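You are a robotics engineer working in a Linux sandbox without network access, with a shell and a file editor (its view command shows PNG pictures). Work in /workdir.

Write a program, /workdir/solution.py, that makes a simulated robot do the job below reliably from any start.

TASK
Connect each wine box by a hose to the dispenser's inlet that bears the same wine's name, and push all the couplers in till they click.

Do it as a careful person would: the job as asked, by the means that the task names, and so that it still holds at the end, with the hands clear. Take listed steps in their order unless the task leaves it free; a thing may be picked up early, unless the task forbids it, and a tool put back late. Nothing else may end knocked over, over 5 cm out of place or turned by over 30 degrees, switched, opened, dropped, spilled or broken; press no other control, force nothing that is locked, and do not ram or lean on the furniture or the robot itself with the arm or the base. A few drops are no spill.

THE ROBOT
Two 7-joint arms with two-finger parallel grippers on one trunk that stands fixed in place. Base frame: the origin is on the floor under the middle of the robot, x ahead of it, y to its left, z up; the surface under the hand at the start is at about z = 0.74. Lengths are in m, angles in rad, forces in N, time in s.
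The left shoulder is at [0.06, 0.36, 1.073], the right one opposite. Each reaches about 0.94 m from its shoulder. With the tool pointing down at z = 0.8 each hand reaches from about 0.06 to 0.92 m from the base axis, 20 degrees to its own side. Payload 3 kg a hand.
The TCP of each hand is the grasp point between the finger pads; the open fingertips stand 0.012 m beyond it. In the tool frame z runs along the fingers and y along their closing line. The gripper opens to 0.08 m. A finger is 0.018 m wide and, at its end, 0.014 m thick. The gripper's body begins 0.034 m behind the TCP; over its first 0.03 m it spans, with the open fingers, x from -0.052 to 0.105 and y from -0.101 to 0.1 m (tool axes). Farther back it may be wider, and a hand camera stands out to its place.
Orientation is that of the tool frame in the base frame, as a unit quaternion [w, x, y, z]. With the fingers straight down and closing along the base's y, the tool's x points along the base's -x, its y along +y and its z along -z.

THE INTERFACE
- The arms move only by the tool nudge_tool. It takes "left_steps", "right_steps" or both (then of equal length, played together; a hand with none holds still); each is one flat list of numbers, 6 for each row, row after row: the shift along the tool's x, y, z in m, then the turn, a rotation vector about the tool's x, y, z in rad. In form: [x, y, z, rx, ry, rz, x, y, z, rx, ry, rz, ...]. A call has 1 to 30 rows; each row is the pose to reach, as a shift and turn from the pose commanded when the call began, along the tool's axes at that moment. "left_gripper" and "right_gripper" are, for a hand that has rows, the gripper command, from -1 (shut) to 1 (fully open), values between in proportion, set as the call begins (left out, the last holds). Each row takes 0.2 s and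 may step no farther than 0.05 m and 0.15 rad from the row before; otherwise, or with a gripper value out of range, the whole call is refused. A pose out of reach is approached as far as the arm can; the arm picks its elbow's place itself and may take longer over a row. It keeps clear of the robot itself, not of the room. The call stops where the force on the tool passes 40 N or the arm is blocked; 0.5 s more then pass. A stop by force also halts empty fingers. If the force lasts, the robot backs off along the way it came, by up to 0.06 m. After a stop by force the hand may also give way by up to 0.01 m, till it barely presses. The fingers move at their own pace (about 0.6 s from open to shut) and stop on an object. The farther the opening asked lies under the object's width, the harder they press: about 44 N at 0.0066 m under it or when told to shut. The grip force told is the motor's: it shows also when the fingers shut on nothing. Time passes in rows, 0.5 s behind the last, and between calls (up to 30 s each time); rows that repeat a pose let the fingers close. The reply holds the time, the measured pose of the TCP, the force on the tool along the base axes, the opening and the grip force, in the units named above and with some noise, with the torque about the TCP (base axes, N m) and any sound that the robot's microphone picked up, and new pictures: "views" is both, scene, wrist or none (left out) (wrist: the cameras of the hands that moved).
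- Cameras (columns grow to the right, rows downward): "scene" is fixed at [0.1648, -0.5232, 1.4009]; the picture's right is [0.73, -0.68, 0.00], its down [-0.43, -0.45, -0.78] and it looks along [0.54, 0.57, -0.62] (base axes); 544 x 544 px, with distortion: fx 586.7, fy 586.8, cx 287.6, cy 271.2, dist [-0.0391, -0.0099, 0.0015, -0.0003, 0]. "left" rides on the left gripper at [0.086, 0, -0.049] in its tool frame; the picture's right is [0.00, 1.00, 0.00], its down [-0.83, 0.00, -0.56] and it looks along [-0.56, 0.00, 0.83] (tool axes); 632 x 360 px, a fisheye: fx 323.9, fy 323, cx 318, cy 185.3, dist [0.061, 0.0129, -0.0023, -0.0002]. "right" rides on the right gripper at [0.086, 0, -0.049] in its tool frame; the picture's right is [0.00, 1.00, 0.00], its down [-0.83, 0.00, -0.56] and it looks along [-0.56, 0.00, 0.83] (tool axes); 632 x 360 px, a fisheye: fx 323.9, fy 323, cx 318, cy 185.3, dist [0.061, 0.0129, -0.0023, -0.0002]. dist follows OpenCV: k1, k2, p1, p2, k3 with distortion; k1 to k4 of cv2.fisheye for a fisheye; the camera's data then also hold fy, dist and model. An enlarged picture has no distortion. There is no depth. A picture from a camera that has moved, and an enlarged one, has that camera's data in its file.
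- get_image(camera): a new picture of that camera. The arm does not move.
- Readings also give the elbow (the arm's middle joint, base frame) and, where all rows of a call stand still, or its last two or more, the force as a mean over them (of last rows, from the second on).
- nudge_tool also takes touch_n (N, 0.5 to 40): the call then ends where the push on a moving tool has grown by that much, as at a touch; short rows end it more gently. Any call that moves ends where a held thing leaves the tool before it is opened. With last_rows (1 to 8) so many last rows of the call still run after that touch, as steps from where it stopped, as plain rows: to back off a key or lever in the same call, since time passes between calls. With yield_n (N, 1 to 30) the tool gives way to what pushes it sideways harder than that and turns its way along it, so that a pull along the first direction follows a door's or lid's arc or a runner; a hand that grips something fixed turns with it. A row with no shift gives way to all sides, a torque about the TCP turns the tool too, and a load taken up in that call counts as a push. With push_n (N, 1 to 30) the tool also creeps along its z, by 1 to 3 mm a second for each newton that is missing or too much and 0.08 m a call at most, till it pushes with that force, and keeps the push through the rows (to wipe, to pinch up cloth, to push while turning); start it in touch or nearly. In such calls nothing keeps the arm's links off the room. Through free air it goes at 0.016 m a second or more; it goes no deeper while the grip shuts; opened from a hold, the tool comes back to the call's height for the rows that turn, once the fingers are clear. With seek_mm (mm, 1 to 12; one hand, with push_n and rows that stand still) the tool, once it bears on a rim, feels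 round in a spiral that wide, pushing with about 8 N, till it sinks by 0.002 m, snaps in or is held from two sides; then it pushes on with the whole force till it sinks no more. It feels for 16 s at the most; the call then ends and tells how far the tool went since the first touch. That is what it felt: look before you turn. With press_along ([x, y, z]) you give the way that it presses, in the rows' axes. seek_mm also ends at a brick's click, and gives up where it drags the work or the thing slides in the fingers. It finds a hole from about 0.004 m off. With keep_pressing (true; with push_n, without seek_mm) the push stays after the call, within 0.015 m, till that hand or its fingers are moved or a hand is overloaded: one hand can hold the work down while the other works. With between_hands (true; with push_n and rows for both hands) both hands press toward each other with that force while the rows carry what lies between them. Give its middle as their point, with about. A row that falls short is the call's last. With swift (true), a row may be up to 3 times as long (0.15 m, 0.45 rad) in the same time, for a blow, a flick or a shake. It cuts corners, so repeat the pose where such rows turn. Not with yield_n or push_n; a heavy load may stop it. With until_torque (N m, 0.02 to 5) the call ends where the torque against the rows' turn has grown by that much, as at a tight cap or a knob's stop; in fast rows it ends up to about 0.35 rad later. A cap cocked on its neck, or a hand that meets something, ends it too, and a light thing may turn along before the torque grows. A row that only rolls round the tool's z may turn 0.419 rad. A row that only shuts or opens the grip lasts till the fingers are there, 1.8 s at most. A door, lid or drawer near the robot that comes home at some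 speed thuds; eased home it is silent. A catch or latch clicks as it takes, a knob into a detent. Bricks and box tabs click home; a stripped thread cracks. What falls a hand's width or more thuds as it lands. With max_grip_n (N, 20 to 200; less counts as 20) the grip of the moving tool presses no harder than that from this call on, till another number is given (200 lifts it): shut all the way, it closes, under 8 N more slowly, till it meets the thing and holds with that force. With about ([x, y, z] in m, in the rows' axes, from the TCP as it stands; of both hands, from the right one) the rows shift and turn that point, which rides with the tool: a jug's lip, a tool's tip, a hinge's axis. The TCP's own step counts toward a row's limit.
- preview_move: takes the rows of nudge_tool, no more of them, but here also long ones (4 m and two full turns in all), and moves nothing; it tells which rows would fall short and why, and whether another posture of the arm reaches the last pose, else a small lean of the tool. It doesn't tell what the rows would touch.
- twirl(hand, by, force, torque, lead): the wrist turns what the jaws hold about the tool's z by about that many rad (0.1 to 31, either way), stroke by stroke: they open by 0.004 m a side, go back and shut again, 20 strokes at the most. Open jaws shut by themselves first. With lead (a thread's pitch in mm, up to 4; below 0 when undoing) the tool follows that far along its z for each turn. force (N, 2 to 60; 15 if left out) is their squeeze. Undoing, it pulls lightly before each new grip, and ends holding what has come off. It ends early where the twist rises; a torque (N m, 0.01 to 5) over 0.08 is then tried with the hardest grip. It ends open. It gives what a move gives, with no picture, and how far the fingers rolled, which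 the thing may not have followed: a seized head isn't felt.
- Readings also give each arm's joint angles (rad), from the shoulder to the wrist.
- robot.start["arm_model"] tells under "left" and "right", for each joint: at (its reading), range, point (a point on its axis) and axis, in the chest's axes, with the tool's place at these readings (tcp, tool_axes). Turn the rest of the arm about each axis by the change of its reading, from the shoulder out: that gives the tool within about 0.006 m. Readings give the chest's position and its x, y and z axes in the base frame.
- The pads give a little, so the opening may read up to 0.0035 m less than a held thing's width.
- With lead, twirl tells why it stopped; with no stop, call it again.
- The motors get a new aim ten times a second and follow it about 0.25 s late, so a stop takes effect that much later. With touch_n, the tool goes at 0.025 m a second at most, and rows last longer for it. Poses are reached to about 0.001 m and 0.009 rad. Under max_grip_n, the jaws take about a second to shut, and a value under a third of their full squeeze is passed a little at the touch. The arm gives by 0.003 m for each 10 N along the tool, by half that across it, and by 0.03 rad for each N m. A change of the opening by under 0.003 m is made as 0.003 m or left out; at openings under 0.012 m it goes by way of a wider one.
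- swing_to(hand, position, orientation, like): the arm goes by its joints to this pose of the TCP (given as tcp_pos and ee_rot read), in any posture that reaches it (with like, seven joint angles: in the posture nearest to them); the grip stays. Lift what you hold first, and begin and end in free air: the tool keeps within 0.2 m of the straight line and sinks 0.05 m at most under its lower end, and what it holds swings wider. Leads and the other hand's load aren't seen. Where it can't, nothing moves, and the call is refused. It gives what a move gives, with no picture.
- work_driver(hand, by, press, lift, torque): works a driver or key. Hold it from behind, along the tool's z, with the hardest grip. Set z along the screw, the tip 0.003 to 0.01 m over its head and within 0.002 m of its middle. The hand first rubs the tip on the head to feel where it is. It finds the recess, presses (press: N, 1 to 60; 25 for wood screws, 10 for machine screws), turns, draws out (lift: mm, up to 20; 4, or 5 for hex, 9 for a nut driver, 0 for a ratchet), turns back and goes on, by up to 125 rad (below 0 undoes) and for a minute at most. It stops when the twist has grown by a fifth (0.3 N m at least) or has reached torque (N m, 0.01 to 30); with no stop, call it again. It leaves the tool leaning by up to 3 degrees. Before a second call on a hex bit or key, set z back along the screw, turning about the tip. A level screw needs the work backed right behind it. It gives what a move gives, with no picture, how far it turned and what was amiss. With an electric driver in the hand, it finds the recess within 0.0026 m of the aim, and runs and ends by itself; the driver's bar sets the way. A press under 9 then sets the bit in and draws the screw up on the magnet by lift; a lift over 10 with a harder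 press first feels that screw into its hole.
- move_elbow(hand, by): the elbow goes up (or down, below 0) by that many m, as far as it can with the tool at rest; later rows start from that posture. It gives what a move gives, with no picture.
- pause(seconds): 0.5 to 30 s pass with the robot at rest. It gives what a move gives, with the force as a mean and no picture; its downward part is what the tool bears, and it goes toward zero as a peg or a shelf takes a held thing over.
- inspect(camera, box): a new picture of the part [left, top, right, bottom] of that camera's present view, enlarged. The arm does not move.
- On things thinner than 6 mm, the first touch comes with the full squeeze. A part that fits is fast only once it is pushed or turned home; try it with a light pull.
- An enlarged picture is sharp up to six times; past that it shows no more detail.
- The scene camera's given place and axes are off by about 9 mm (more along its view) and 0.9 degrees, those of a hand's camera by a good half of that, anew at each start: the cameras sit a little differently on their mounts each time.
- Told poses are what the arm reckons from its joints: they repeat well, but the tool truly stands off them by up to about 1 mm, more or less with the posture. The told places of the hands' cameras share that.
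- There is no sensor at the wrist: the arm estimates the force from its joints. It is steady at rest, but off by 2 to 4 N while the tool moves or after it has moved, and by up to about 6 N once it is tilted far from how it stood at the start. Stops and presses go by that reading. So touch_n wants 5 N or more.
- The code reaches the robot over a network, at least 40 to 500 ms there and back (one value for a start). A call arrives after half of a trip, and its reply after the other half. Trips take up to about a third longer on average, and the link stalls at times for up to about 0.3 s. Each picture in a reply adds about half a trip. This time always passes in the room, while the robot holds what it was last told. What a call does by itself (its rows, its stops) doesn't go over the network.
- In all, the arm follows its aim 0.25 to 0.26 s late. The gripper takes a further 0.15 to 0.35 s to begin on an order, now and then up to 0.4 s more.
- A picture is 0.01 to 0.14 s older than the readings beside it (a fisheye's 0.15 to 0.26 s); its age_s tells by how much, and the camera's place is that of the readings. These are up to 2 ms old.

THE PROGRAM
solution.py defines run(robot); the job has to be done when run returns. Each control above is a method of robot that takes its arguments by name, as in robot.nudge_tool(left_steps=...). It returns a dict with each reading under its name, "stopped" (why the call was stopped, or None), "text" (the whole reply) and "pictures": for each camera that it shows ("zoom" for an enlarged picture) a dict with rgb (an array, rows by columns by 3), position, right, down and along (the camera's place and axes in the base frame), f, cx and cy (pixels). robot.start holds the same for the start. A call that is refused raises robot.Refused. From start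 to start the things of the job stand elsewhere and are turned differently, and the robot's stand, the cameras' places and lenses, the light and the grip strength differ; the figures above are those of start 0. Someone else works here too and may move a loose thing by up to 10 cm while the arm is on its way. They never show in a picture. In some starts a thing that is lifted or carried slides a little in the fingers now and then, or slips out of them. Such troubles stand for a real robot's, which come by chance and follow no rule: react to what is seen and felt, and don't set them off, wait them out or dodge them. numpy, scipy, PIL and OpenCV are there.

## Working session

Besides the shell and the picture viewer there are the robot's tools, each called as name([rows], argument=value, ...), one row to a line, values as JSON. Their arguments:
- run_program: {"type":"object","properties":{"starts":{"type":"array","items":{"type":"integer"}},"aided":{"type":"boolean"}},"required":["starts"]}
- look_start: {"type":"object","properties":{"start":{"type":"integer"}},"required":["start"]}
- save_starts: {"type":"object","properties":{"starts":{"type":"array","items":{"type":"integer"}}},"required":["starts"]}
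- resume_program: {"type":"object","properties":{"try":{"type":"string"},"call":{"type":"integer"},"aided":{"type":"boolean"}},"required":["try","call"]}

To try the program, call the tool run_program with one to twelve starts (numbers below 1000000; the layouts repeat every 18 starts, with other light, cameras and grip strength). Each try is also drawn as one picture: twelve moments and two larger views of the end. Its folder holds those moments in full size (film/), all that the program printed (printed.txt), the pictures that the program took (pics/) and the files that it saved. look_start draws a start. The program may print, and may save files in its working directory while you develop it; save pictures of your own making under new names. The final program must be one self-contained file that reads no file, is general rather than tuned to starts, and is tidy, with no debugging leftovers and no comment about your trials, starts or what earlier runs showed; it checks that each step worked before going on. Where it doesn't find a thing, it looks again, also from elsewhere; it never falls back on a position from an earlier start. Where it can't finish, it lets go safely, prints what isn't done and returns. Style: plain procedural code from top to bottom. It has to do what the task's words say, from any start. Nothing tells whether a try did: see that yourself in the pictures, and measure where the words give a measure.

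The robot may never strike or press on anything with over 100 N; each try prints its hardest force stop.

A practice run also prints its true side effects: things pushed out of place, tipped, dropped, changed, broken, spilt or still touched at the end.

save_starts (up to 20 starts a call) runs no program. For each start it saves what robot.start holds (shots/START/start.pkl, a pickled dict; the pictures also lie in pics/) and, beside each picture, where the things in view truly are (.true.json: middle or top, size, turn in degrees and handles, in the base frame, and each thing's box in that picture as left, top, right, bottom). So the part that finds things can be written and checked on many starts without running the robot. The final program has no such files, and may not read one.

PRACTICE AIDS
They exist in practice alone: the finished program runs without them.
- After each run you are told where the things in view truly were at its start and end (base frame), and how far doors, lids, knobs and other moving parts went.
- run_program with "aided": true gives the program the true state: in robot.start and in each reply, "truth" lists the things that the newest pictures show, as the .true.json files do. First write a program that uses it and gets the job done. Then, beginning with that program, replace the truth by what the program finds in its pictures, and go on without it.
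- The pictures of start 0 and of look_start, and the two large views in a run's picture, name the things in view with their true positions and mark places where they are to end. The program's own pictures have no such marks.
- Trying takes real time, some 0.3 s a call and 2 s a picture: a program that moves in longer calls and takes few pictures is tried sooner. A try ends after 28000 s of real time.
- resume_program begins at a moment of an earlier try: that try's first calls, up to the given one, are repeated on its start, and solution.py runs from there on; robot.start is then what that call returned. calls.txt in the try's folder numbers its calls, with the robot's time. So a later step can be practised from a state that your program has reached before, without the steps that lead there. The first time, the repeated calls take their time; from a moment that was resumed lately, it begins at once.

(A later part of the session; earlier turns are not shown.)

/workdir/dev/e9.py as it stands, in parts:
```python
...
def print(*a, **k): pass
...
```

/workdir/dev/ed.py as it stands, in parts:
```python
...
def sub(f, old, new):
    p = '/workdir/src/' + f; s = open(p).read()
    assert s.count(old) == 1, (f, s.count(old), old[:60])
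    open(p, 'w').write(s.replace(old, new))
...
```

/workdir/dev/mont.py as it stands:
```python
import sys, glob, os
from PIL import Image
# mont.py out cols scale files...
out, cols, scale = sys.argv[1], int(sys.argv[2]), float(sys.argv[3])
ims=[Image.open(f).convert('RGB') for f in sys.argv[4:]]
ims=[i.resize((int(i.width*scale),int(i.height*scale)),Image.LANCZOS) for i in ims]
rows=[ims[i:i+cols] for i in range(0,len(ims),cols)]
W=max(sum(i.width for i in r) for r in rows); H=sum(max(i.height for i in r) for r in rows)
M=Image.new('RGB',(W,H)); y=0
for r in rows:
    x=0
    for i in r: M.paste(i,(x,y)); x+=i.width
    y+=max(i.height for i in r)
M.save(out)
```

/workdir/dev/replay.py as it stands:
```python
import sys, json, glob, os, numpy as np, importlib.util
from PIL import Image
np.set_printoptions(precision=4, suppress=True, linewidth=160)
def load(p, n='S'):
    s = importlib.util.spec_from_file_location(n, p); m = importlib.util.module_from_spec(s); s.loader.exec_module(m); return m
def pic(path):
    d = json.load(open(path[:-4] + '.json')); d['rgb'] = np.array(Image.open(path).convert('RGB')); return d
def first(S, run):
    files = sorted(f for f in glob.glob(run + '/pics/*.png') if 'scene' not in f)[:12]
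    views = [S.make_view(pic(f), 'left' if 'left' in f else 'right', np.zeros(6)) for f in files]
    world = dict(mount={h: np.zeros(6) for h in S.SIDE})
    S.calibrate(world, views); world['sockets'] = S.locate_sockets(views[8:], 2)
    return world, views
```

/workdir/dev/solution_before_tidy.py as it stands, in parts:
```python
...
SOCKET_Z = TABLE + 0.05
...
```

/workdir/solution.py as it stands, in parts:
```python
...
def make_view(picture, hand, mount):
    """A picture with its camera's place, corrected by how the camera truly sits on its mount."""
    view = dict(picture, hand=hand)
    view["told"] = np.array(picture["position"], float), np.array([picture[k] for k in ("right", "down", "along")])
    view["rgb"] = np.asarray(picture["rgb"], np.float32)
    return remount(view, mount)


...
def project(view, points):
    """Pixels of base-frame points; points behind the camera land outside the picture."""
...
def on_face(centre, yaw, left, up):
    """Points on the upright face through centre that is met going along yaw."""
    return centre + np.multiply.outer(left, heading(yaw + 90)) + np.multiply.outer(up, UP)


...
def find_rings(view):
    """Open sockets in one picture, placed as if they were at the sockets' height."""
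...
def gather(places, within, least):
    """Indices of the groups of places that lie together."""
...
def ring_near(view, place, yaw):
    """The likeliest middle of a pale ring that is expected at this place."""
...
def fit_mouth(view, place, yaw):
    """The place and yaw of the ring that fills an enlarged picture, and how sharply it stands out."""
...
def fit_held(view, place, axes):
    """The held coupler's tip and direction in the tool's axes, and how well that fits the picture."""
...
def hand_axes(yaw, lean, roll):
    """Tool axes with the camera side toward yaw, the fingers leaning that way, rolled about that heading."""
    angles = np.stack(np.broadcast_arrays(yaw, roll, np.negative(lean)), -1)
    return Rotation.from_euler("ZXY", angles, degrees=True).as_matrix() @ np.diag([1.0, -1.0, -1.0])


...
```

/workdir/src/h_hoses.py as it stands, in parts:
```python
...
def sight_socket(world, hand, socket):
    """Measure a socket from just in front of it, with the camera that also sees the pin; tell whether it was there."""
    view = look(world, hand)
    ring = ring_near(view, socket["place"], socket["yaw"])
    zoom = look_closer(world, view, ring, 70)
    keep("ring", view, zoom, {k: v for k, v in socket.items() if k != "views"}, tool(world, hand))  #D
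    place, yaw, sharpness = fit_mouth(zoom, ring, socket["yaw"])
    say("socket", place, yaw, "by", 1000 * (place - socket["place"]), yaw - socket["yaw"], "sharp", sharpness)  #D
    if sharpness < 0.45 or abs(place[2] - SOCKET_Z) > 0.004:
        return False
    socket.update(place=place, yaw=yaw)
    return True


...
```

```bash
cd /workdir && cat > /tmp/r2.py <<'EOF'
exec(open('/workdir/dev/replay.py').read())
import cv2
S = load('/workdir/solution.py'); run = '/workdir/runs/043_start500007'
world, views = first(S, run)
sock = max([s for s in world['sockets'] if not s['box']], key=lambda s: s['place'][1])
v = S.make_view(pic(f'{run}/pics/125_right.png'), 'right', world['mount']['right'])
z = S.make_view(pic(f'{run}/pics/126_zoom.png'), 'right', world['mount']['right'])
ring = S.ring_near(v, sock['place'], sock['yaw'])
p, yaw, sh = S.fit_mouth(z, ring, 0)
t = np.linspace(0, 6.28, 60)
im = cv2.resize(np.clip(z['rgb']*1.6,0,255).astype(np.uint8), None, fx=2, fy=2)
for c, col in ((p,(255,0,0)), (ring,(0,255,0)), (np.array([.791,.155,.79]), (255,255,0))):
    for u in S.project(z, S.on_face(c, yaw, S.RING_RADIUS*np.cos(t), S.RING_RADIUS*np.sin(t))): cv2.circle(im, tuple((2*u+.5).astype(int)), 1, col, -1)
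Image.fromarray(im[400:900]).save('/workdir/v/m.png')
print(z['rgb'].shape)
EOF
python3 /tmp/r2.py
```

```text
(632, 632, 3)
```

View /workdir/v/m.png

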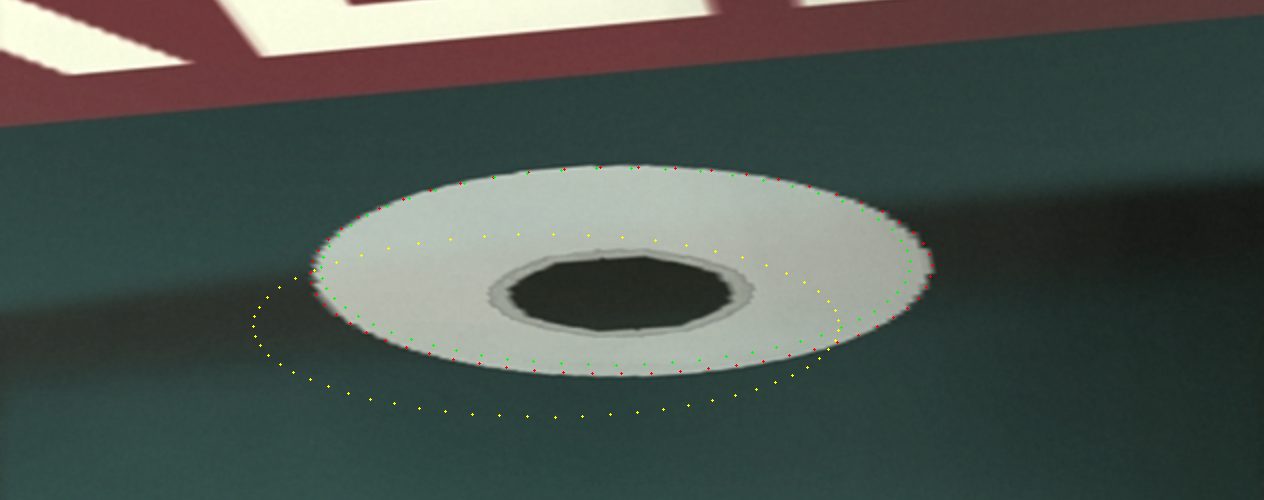

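```bash
cd /workdir && cat > /tmp/r3.py <<'EOF'
exec(open('/workdir/dev/replay.py').read())
S = load('/workdir/solution.py'); run = sys.argv[1]
world, views = first(S, run)
print(world['mount'])
sights = [(i, ring) for i, view in enumerate(views) for ring in S.find_rings(view)]
places = np.array([r for _, r in sights])
for g in sorted(S.gather(places, 0.008, 1), key=lambda g: places[g[0],1]):
    m = np.median(places[g], 0)
    print(m[:2], ' '.join('%d%s(%.1f,%.1f)' % (sights[i][0], views[sights[i][0]]['hand'][0], *(S.project(views[sights[i][0]], m) - S.project(views[sights[i][0]], places[i]))) for i in g))
EOF
python3 /tmp/r3.py runs/043_start500007;  python3 /tmp/r3.py runs/043_start500008; python3 dev/mont.py v/m.png 2 1 $(ls runs/043_start500007/pics/*.png | grep -v scene | head -8)
```

```text
{'left': array([-0.0005,  0.0023, -0.0044, -0.0012,  0.0153, -0.0053]), 'right': array([ 0.0006, -0.0036, -0.0039, -0.0085, -0.0087, -0.0055])}
[ 0.7327 -0.3145] 1r(-0.6,0.2) 3r(1.2,-0.4) 5r(-0.0,0.1) 7r(-0.4,-1.8) 9r(-0.1,-0.5) 11r(-0.2,0.2)
[ 0.7849 -0.1771] 0l(0.0,-0.0) 1r(-0.4,0.1) 2l(-0.2,0.1) 3r(0.7,-0.5) 5r(0.2,0.1) 7r(0.4,-2.2) 9r(-0.0,-0.1) 11r(-0.0,0.4)
[ 0.7896 -0.057 ] 0l(-0.0,0.0) 1r(-0.6,0.0) 2l(-0.3,0.1) 3r(0.4,-0.3) 4l(-0.0,-0.2) 5r(0.2,0.4) 8l(0.0,0.0) 9r(0.0,-0.0) 10l(-0.2,-0.0) 11r(-0.0,0.4)
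[0.7896 0.0133] 1r(-0.5,-0.1) 2l(-0.3,0.1) 3r(0.3,-0.1) 4l(-0.0,-0.2) 5r(0.4,0.5) 8l(0.0,-0.0) 9r(-0.1,0.0) 10l(-0.0,-0.1) 11r(-0.1,0.4)
[0.7895 0.0833] 1r(-0.5,0.0) 2l(-0.3,0.2) 3r(0.2,-0.1) 4l(-0.1,-0.1) 5r(0.6,0.6) 8l(0.4,0.0) 9r(-0.2,0.2) 10l(0.3,-0.1) 11r(-0.2,0.4)
[0.7894 0.1539] 0l(0.2,0.1) 1r(-0.3,0.2) 2l(0.0,0.2) 3r(0.6,-0.1) 4l(0.2,-0.0) 6l(-0.5,-0.1) 8l(0.1,0.0) 9r(-0.4,0.3) 10l(0.0,-0.1)
[0.7824 0.2643] 0l(0.3,0.0) 1r(-0.2,-0.0) 2l(-0.1,0.1) 3r(0.6,0.0) 4l(0.3,0.0) 8l(-0.0,0.2) 10l(0.0,0.0)
[0.7693 0.3894] 0l(0.2,-0.0) 2l(-0.1,0.1) 4l(-0.0,0.2) 6l(-1.4,0.5) 8l(-0.1,0.3) 10l(0.1,-0.1)
{'left': array([ 0.0016, -0.0017,  0.0014, -0.0081,  0.0075, -0.0027]), 'right': array([-0.0032,  0.004 , -0.009 , -0.0089,  0.0025,  0.01  ])}
[ 0.7571 -0.3128] 1r(0.6,0.3) 3r(0.8,-0.7) 5r(-0.4,-0.2) 7r(0.1,-1.0) 9r(-0.4,-0.8) 11r(0.7,-0.3)
[ 0.7798 -0.1887] 0l(0.2,0.1) 1r(0.7,0.1) 2l(-0.1,0.0) 3r(0.7,-0.8) 5r(-0.3,-0.0) 7r(0.8,-0.5) 9r(-0.4,-0.0) 11r(0.5,0.5)
[ 0.7889 -0.0568] 0l(0.0,0.0) 1r(0.2,0.2) 2l(-0.4,-0.0) 3r(0.1,-0.4) 4l(-0.6,0.0) 5r(-0.5,0.6) 8l(0.3,0.1) 9r(-0.5,0.1) 10l(0.0,0.2) 11r(0.2,0.4)
[0.7887 0.0134] 0l(0.1,0.0) 1r(0.3,0.2) 2l(-0.4,0.0) 3r(0.1,-0.4) 4l(-0.6,0.1) 5r(-0.4,0.6) 8l(0.5,0.1) 9r(-0.9,0.2) 10l(0.3,0.2) 11r(-0.4,0.5)
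[0.7887 0.0833] 0l(0.1,0.1) 1r(0.2,0.4) 2l(-0.4,0.0) 3r(0.1,-0.2) 4l(-0.7,0.0) 5r(-0.4,0.9) 8l(0.7,0.1) 9r(-1.2,0.2) 10l(0.6,0.2) 11r(-0.6,0.5)
[0.814  0.1263] 0l(0.0,0.0)
[0.7885 0.1533] 0l(0.0,0.0) 1r(0.2,0.5) 2l(-0.6,0.0) 3r(0.1,0.0) 4l(-0.8,0.1) 6l(-0.8,-0.3) 8l(0.9,0.2) 9r(-1.3,0.4) 10l(0.8,0.4)
[0.7646 0.2838] 0l(0.8,0.0) 1r(0.3,0.5) 2l(0.1,0.1) 4l(-0.0,0.2) 6l(-0.7,-0.4) 8l(0.0,0.1) 10l(0.2,0.4)
[0.7741 0.4109] 0l(0.3,-0.0) 2l(-0.2,0.2) 4l(-0.4,0.2) 6l(-0.6,0.1) 8l(-0.2,0.0) 10l(-0.1,0.1)
```

View /workdir/v/m.png

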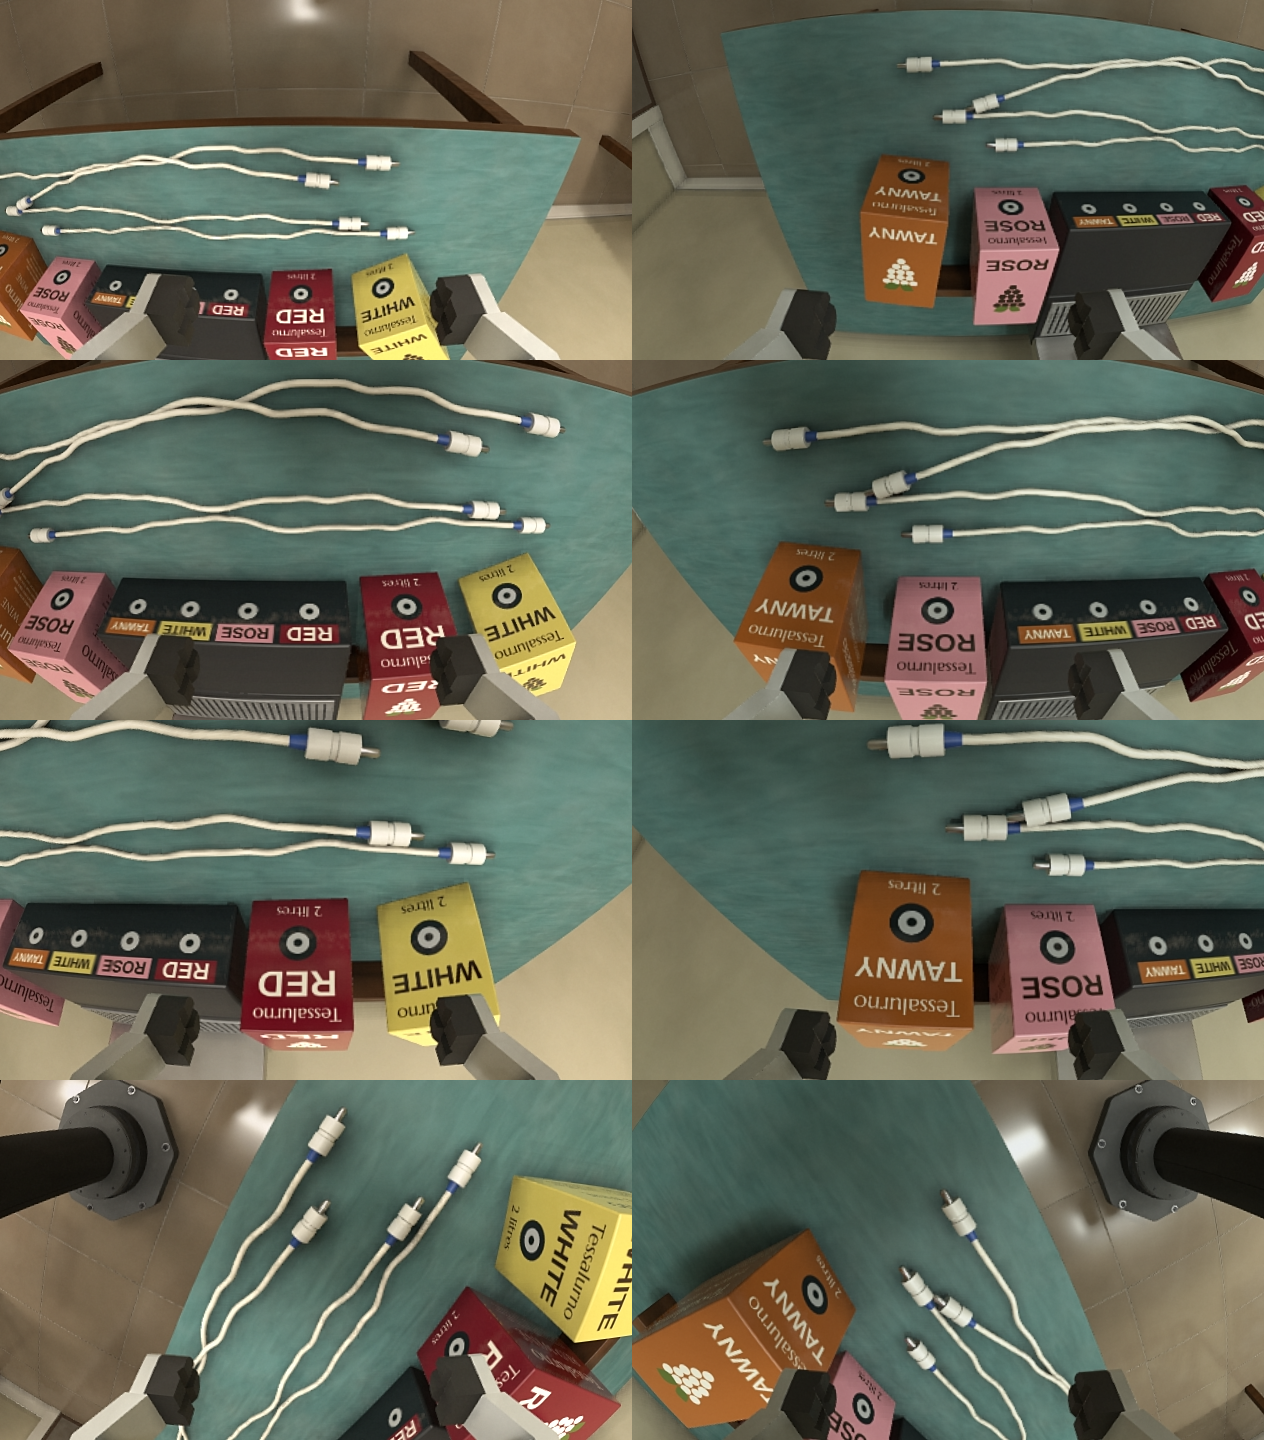

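save_starts(starts=[500007])

```text
shots/500007: start.pkl, pics/000_scene.true.json, pics/000_right.true.json, pics/000_left.true.json
```

```bash
cd /workdir && python3 - <<'EOF'
import glob, re, numpy as np
rows=[]
for f in sorted(glob.glob('runs/0[23]*/log.txt')+glob.glob('runs/04*/log.txt')):
    hand=None; d={'left':[], 'right':[]}; g={'left':[], 'right':[]}
    for l in open(f):
        m=re.search(r'plug (left|right)', l)
        if m: hand=m.group(1)
        m=re.search(r'socket \[([^\]]*)\] \S+ by \[([^\]]*)\].*sharp (\S+)', l)
        if m and hand:
            p=[float(x) for x in m.group(1).split()]; d[hand].append([1000*(p[2]-.79), float(m.group(3))])
        m=re.search(r'grip (left|right) tip \[([^\]]*)\]', l)
        if m: g[m.group(1)].append([float(x) for x in m.group(2).split()])
    if d['left'] and d['right']:
        rows.append((f[5:-8], *[np.median(d[h],0)[0] for h in d], *[np.min(d[h],0)[1] for h in d], *[np.median(g[h],0).round(1) for h in g]))
for r in rows[-50:]: print('%s dz %.0f %.0f sharp %.2f %.2f'%r[:5], *r[5:])
EOF
```

```text
030_start121 dz 3 3 sharp 0.59 0.57 [31.8 -0.9 -5.8] [31.7  0.3 -4.5]
030_start123 dz 1 1 sharp 0.60 0.62 [32.   0.7 -7.6] [32.3 -0.6 -7.6]
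030_start124 dz 1 1 sharp 0.60 0.60 [31.6 -0.5 -8.2] [32.9 -0.6 -7.7]
030_start125 dz 0 0 sharp 0.59 0.57 [31.2 -0.2 -8.2] [ 34.2  -0.2 -10.2]
030_start135 dz 2 1 sharp 0.60 0.61 [31.4 -0.7 -7.4] [32.3 -0.8 -7.8]
031_start118 dz 1 1 sharp 0.62 0.57 [30.6 -0.3 -8.1] [31.8 -0.6 -7.3]
031_start121 dz 3 3 sharp 0.59 0.58 [33.3 -1.4 -6.2] [31.2  0.4 -4. ]
031_start123 dz 1 1 sharp 0.60 0.62 [32.4  0.2 -9.2] [32.5 -0.6 -7.9]
031_start125 dz 1 0 sharp 0.59 0.58 [31.9 -0.1 -8.5] [ 33.8  -0.8 -10.4]
032_start118 dz 0 1 sharp 0.61 0.57 [31.8 -0.  -8.5] [32.1 -0.8 -7.6]
032_start121 dz 2 4 sharp 0.60 0.58 [32.2 -1.  -5.7] [31.1  0.2 -4.2]
032_start123 dz 1 1 sharp 0.59 0.61 [32.1  0.6 -7.8] [31.8 -0.5 -8.4]
032_start125 dz 1 1 sharp 0.60 0.57 [31.2 -0.3 -8.1] [33.6 -0.3 -8.8]
033_start126 dz -1 0 sharp 0.58 0.59 [31.4  0.4 -8.4] [32.3  0.2 -7.8]
033_start127 dz 2 1 sharp 0.60 0.57 [31.5 -0.6 -7.4] [32.6 -1.1 -7.5]
033_start128 dz 1 2 sharp 0.60 0.65 [32.4  0.2 -7. ] [32.6 -0.8 -7.6]
033_start129 dz 1 1 sharp 0.59 0.60 [31.6  0.4 -7.8] [31.4 -1.  -8.1]
033_start130 dz 2 1 sharp 0.61 0.58 [31.1 -0.1 -6.6] [31.2 -1.  -7.4]
033_start131 dz 1 1 sharp 0.58 0.58 [32.7  0.2 -7.9] [31.8 -1.2 -9.6]
033_start132 dz 1 1 sharp 0.60 0.51 [32.4  0.  -8.6] [32.7 -0.9 -7.9]
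033_start133 dz 1 1 sharp 0.59 0.53 [31.5  0.5 -8.3] [30.2 -0.7 -8.4]
033_start134 dz 1 1 sharp 0.62 0.61 [31.4 -0.8 -8.4] [31.6 -0.5 -7.8]
033_start139 dz 1 0 sharp 0.61 0.60 [32.8 -0.3 -8. ] [32.4 -0.5 -7. ]
033_start140 dz 1 -1 sharp 0.51 0.58 [31.8 -0.3 -8.3] [30.5 -2.  -8.7]
036_start128 dz 1 2 sharp 0.59 0.62 [31.2  0.  -7.4] [31.6 -1.  -7.4]
036_start134 dz 0 1 sharp 0.62 0.59 [31.7 -0.5 -8. ] [30.8  0.2 -7.5]
037_start144 dz 1 1 sharp 0.59 0.57 [31.6 -0.  -7.8] [31.2 -0.7 -8.2]
037_start145 dz 0 0 sharp 0.56 0.55 [31.7 -0.5 -8.3] [31.8 -0.7 -8.4]
037_start147 dz 2 1 sharp 0.61 0.60 [31.8 -0.2 -7.7] [30.5 -1.2 -8.4]
037_start148 dz 1 1 sharp 0.59 0.57 [32.2 -0.5 -8.4] [31.8 -0.8 -7.8]
037_start149 dz -1 -1 sharp 0.57 0.61 [31.3  0.2 -9.7] [32.   0.  -8.4]
037_start151 dz 1 1 sharp 0.60 0.59 [32.2 -0.4 -8.2] [31.3 -0.2 -7.8]
038_start150 dz 1 1 sharp 0.59 0.59 [32.4 -1.  -8.7] [32.1 -0.3 -9.1]
038_start153 dz 1 1 sharp 0.60 0.60 [34.4 -0.5 -8. ] [32.5 -1.2 -8.2]
038_start154 dz 1 1 sharp 0.60 0.54 [32.3 -0.7 -8.6] [32.  -0.6 -9.3]
038_start155 dz 2 2 sharp 0.57 0.56 [31.4 -0.6 -6.8] [30.6 -1.1 -9.2]
038_start156 dz 0 0 sharp 0.60 0.61 [31.2 -0.7 -8.6] [32.5 -1.6 -8.6]
038_start157 dz 0 1 sharp 0.58 0.59 [30.8 -0.2 -7.7] [31.9 -1.3 -7.8]
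038_start158 dz 1 1 sharp 0.59 0.56 [31.2 -0.5 -8.5] [31.9 -1.2 -8.4]
038_start159 dz 1 1 sharp 0.57 0.59 [34.9 -1.4 -6.2] [31.8 -0.6 -8.1]
038_start160 dz 1 1 sharp 0.64 0.58 [32.  -0.7 -8.8] [32.2 -1.  -9. ]
038_start161 dz 1 2 sharp 0.58 0.61 [32.  -0.7 -7.1] [32.  -1.5 -7.4]
039_start146 dz 1 1 sharp 0.58 0.54 [32.2 -0.3 -7.7] [31.7 -0.9 -9.3]
039_start152 dz 1 2 sharp 0.58 0.56 [31.6 -0.2 -7.3] [31.7 -1.2 -7.3]
039_start157 dz 1 1 sharp 0.58 0.59 [31.4 -0.1 -7.8] [32.5 -1.2 -7.8]
040_start168 dz 1 0 sharp 0.59 0.56 [31.8 -0.2 -7.4] [32.4 -0.8 -7.5]
040_start173 dz 1 1 sharp 0.55 0.58 [31.9 -0.6 -7.4] [31.7 -0.9 -6.6]
041_start168 dz 1 1 sharp 0.59 0.56 [32.  -0.3 -7.6] [31.4 -0.6 -8.5]
041_start173 dz 1 2 sharp 0.56 0.59 [32.1 -0.5 -8. ] [32.3 -0.8 -6.4]
042_start164 dz -1 0 sharp 0.64 0.61 [31.4 -0.  -8.6] [31.3 -1.4 -8.6]
```

```bash
cd /workdir && cat >> dev/replay.py <<'EOF'
def tool_of(picture, hand, start):
    """the tool's pose behind a picture, from how the told camera sits in the start"""
    from scipy.spatial.transform import Rotation
    w, x, y, z = start[hand + '_ee_rot']; R0 = Rotation.from_quat([x, y, z, w]).as_matrix(); p0 = np.array(start[hand + '_tcp_pos'])
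    c = start['pictures'][hand]; A0 = np.array([c[k] for k in ('right', 'down', 'along')])
    rel, off = A0 @ R0, R0.T @ (np.array(c['position']) - p0)
    A = np.array([picture[k] for k in ('right', 'down', 'along')])
    R = Rotation.from_matrix(A.T @ rel).as_matrix()
    return np.array(picture['position']) - R @ off, R
EOF
cat > /tmp/r4.py <<'EOF'
exec(open('/workdir/dev/replay.py').read())
import pickle, cv2
S = load('/workdir/solution.py'); run = '/workdir/runs/043_start500007'
start = pickle.load(open('/workdir/shots/500007/start.pkl','rb'))
world, views = first(S, run)
ims=[]
for n, hand in ((89,'left'),(153,'left'),(222,'left'),(119,'right'),(124,'right'),(188,'right'),(192,'right'),(254,'right')):
    p = pic(f'{run}/pics/{n:03d}_zoom.png'); v = S.make_view(p, hand, world['mount'][hand]); t = tool_of(p, hand, start)
    tip, way, m = S.fit_held(v, *t); L = S.hand_axes(0, 35, 0)
    print(n, hand, 1000*L@tip, np.degrees(L@way)[1:], m)
EOF
python3 /tmp/r4.py
```

```text
89 left [32.749  -0.2009 -6.9683] [-0.5393  0.3889] 0.66762835
153 left [35.3793  0.0082 -7.3331] [-0.2397 -1.733 ] 0.6401862
222 left [33.8834 -0.1411 -6.7696] [-0.5533 -0.2243] 0.64350754
119 right [31.2182 -0.146  -3.9236] [ 0.1757 -0.4278] 0.53683543
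124 right [31.1834 -0.4219 -3.9644] [-0.0617 -0.3405] 0.5723959
188 right [ 32.8208   1.3101 -10.75  ] [ 2.4015 -2.6665] 0.6599759
192 right [ 32.823    0.9491 -10.7233] [ 2.0064 -2.6051] 0.61691016
254 right [31.6619 -0.4272 -3.932 ] [-0.1061 -0.2343] 0.619561
```

```bash
cd /workdir && python3 - <<'EOF'
import glob, re, numpy as np
S={'sharp':[], 'match':[], 'free':[], 'gap':[], 'gentle':[], 'force':[], 'gforce':[]}
per=[]
for f in sorted(glob.glob('runs/0[234]*/log.txt')):
    d={k:[] for k in S}
    for l in open(f):
        m=re.search(r'socket \[.*sharp (\S+)', l)
        if m: d['sharp'].append(float(m.group(1)))
        m=re.search(r'match (\S+) free (\S+) gap (\S+)', l)
        if m: [d[k].append(float(m.group(i+1))) for i,k in enumerate(('match','free','gap'))]
        m=re.search(r'shut gently (\S+) (\S+)', l)
        if m: d['gentle'].append(float(m.group(1))); d['gforce'].append(float(m.group(2)))
        m=re.search(r'shut (0\S+) (\S+)', l)
        if m: d['force'].append(float(m.group(2)))
    for k in S:
        if d[k]: S[k].append((np.median(d[k]), min(d[k]), max(d[k]), f[5:-8]))
for k,v in S.items():
    v.sort(); print(k, len(v), 'lowest medians', [(round(a,3),n) for a,_,_,n in v[:4]], 'highest', [(round(a,3),n) for a,_,_,n in v[-3:]])
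    print('    lowest singles', sorted((round(b,3),n) for _,b,_,n in v)[:8])
EOF
ls runs/041_start168/*.pkl | wc -l; ls runs/*/ring*.pkl | wc -l; nproc
```

```text
sharp 71 lowest medians [(np.float64(0.57), '037_start145'), (np.float64(0.572), '033_start133'), (np.float64(0.577), '033_start140'), (np.float64(0.58), '039_start146')] highest [(np.float64(0.645), '033_start130'), (np.float64(0.647), '033_start128'), (np.float64(0.663), '026_start113')]
    lowest singles [(0.512, '033_start140'), (0.513, '033_start132'), (0.527, '025_start4'), (0.531, '033_start133'), (0.536, '026_start108'), (0.539, '039_start146'), (0.543, '038_start154'), (0.552, '037_start145')]
match 74 lowest medians [(np.float64(0.472), '024_start3'), (np.float64(0.495), '033_start133'), (np.float64(0.495), '031_start123'), (np.float64(0.503), '032_start123')] highest [(np.float64(0.614), '023_start14'), (np.float64(0.635), '039_start152'), (np.float64(0.669), '020_start14')]
    lowest singles [(0.146, '025_start2'), (0.217, '026_start113'), (0.266, '025_start4'), (0.269, '023_start3'), (0.327, '040_start173'), (0.334, '033_start131'), (0.343, '038_start158'), (0.361, '024_start2')]
free 74 lowest medians [(np.float64(16.05), '028_start113'), (np.float64(16.7), '033_start133'), (np.float64(16.8), '031_start118'), (np.float64(16.85), '029_start116')] highest [(np.float64(18.6), '031_start125'), (np.float64(18.7), '032_start125'), (np.float64(18.8), '035_start134')]
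    lowest singles [(0.712, '040_start173'), (4.9, '025_start4'), (10.6, '024_start1'), (11.7, '030_start124'), (12.8, '033_start127'), (14.0, '033_start129'), (14.2, '037_start147'), (14.5, '038_start157')]
gap 74 lowest medians [(np.float64(16.2), '020_start3'), (np.float64(16.3), '030_start123'), (np.float64(16.3), '033_start132'), (np.float64(16.3), '030_start119')] highest [(np.float64(16.8), '030_start125'), (np.float64(16.8), '031_start125'), (np.float64(16.8), '036_start128')]
    lowest singles [(15.8, '024_start3'), (15.9, '030_start123'), (16.0, '022_start14'), (16.0, '024_start2'), (16.0, '025_start2'), (16.0, '030_start119'), (16.0, '030_start120'), (16.0, '033_start131')]
gentle 26 lowest medians [(np.float64(0.017), '041_start173'), (np.float64(0.017), '040_start168'), (np.float64(0.017), '036_start128'), (np.float64(0.017), '036_start134')] highest [(np.float64(0.017), '038_start160'), (np.float64(0.017), '037_start144'), (np.float64(0.017), '037_start148')]
    lowest singles [(0.006, '041_start173'), (0.016, '040_start168'), (0.017, '036_start128'), (0.017, '036_start134'), (0.017, '037_start144'), (0.017, '037_start145'), (0.017, '037_start147'), (0.017, '037_start148')]
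force 26 lowest medians [(np.float64(27.7), '038_start157'), (np.float64(27.95), '039_start157'), (np.float64(28.7), '037_start148'), (np.float64(29.9), '041_start173')] highest [(np.float64(43.2), '037_start149'), (np.float64(44.1), '038_start153'), (np.float64(45.1), '038_start156')]
    lowest singles [(18.2, '039_start157'), (18.3, '038_start157'), (18.6, '037_start148'), (27.5, '041_start173'), (29.5, '040_start173'), (30.6, '036_start128'), (30.6, '038_start150'), (31.0, '037_start144')]
gforce 26 lowest medians [(np.float64(16.5), '038_start161'), (np.float64(16.6), '038_start157'), (np.float64(16.75), '039_start157'), (np.float64(16.85), '037_start149')] highest [(np.float64(19.2), '039_start146'), (np.float64(20.2), '037_start147'), (np.float64(20.35), '042_start164')]
    lowest singles [(7.5, '042_start164'), (15.5, '039_start157'), (15.8, '038_start157'), (16.1, '037_start149'), (16.1, '038_start161'), (16.3, '038_start160'), (16.4, '038_start153'), (16.4, '038_start156')]
30
581
2
```

```bash
cd /workdir && cat > /tmp/r5.py <<'EOF'
exec(open('/workdir/dev/replay.py').read())
import pickle, random
S = load('/workdir/solution.py')
fs = sorted(glob.glob('/workdir/runs/03[3-9]*/ring*.pkl')); random.seed(1); random.shuffle(fs)
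out=[]
for f in fs[:45]:
    view, zoom, sock, tool = pickle.load(open(f,'rb'))
    zoom['rgb']=zoom['rgb'].astype(np.float32); view['rgb']=view['rgb'].astype(np.float32)
    ring = S.ring_near(view, sock['place'], sock['yaw']); good = S.fit_mouth(zoom, ring, sock['yaw'])
    for d in ([0,.014,0],[0.012,0,0],[0.022,0,0],[-.012,0.005,0]):
        p, yaw, sh = S.fit_mouth(zoom, ring+d, sock['yaw'])
        if np.linalg.norm(p-good[0])>0.002: out.append((sh, 1000*(p[2]-.79), yaw-sock['yaw'], sock['box']))
out=np.array(sorted(out, reverse=True)); print(len(out)); print(out[:25].round(2)); print(np.percentile(out[:,0],[10,50,90]))
for lim in (4,8,10): print(lim, ((out[:,0]>.45)&(abs(out[:,1])<lim)).sum(), ((out[:,0]>.4)&(abs(out[:,1])<lim)).sum(), ((out[:,0]>.4)&(abs(out[:,1])<lim)&(abs(out[:,2])<8)).sum())
EOF
time python3 /tmp/r5.py
```

```text
179
[[       0.8    -14014.57      -17.02        1.  ]
 [       0.77     -111.26       -9.09        1.  ]
 [       0.68   -20714.32      -11.1         1.  ]
 [       0.68   -28312.07       -4.64        1.  ]
 [       0.65    -6260.27       -1.95        1.  ]
 [       0.59    -3580.06       -1.33        1.  ]
 [       0.57       -0.14       12.59        1.  ]
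 [       0.56   -23311.62       -1.93        1.  ]
 [       0.54  -610552.89       -1.66        1.  ]
 [       0.49 -1278216.68       -1.23        1.  ]
 [       0.45      -15.78       37.76        1.  ]
 [       0.43      -87.67       13.88        1.  ]
 [       0.43      -60.28      -15.69        1.  ]
 [       0.43      -16.51       -0.34        1.  ]
 [       0.42      -29.81       -6.6         0.  ]
 [       0.42     -111.75      -12.3         0.  ]
 [       0.41      -43.34       -7.65        1.  ]
 [       0.41      -21.56        3.61        1.  ]
 [       0.4      -112.91      -19.07        0.  ]
 [       0.4        -5.29       13.08        1.  ]
 [       0.4       -96.99       21.4         0.  ]
 [       0.39       -3.73       10.35        1.  ]
 [       0.39        2.49        9.32        1.  ]
 [       0.38      -12.25       12.97        0.  ]
 [       0.38      -42.84       11.71        0.  ]]
[0.232  0.2909 0.4036]
4 1 1 0
8 1 1 0
10 1 1 0
real	0m28.233s
user	0m26.998s
sys	0m0.690s
```

```bash
cd /workdir && python3 - <<'EOF'
exec(open('/workdir/dev/ed.py').read())
sub('h_hoses.py', 'abs(place[2] - SOCKET_Z) > 0.004', 'abs(place[2] - SOCKET_Z) > 0.012')
sub('h_hoses.py', '''    """Measure a socket from just in front of it, with the camera that also sees the pin; tell whether it was there."""
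''', '''    """Measure a socket from just in front of it; tell whether it was there.

    The same camera sees the pin, so what is left of that camera's error drops out when the two are lined up.
    """
''')
EOF
./build.sh dev
```

```text
1317 solution.py
```

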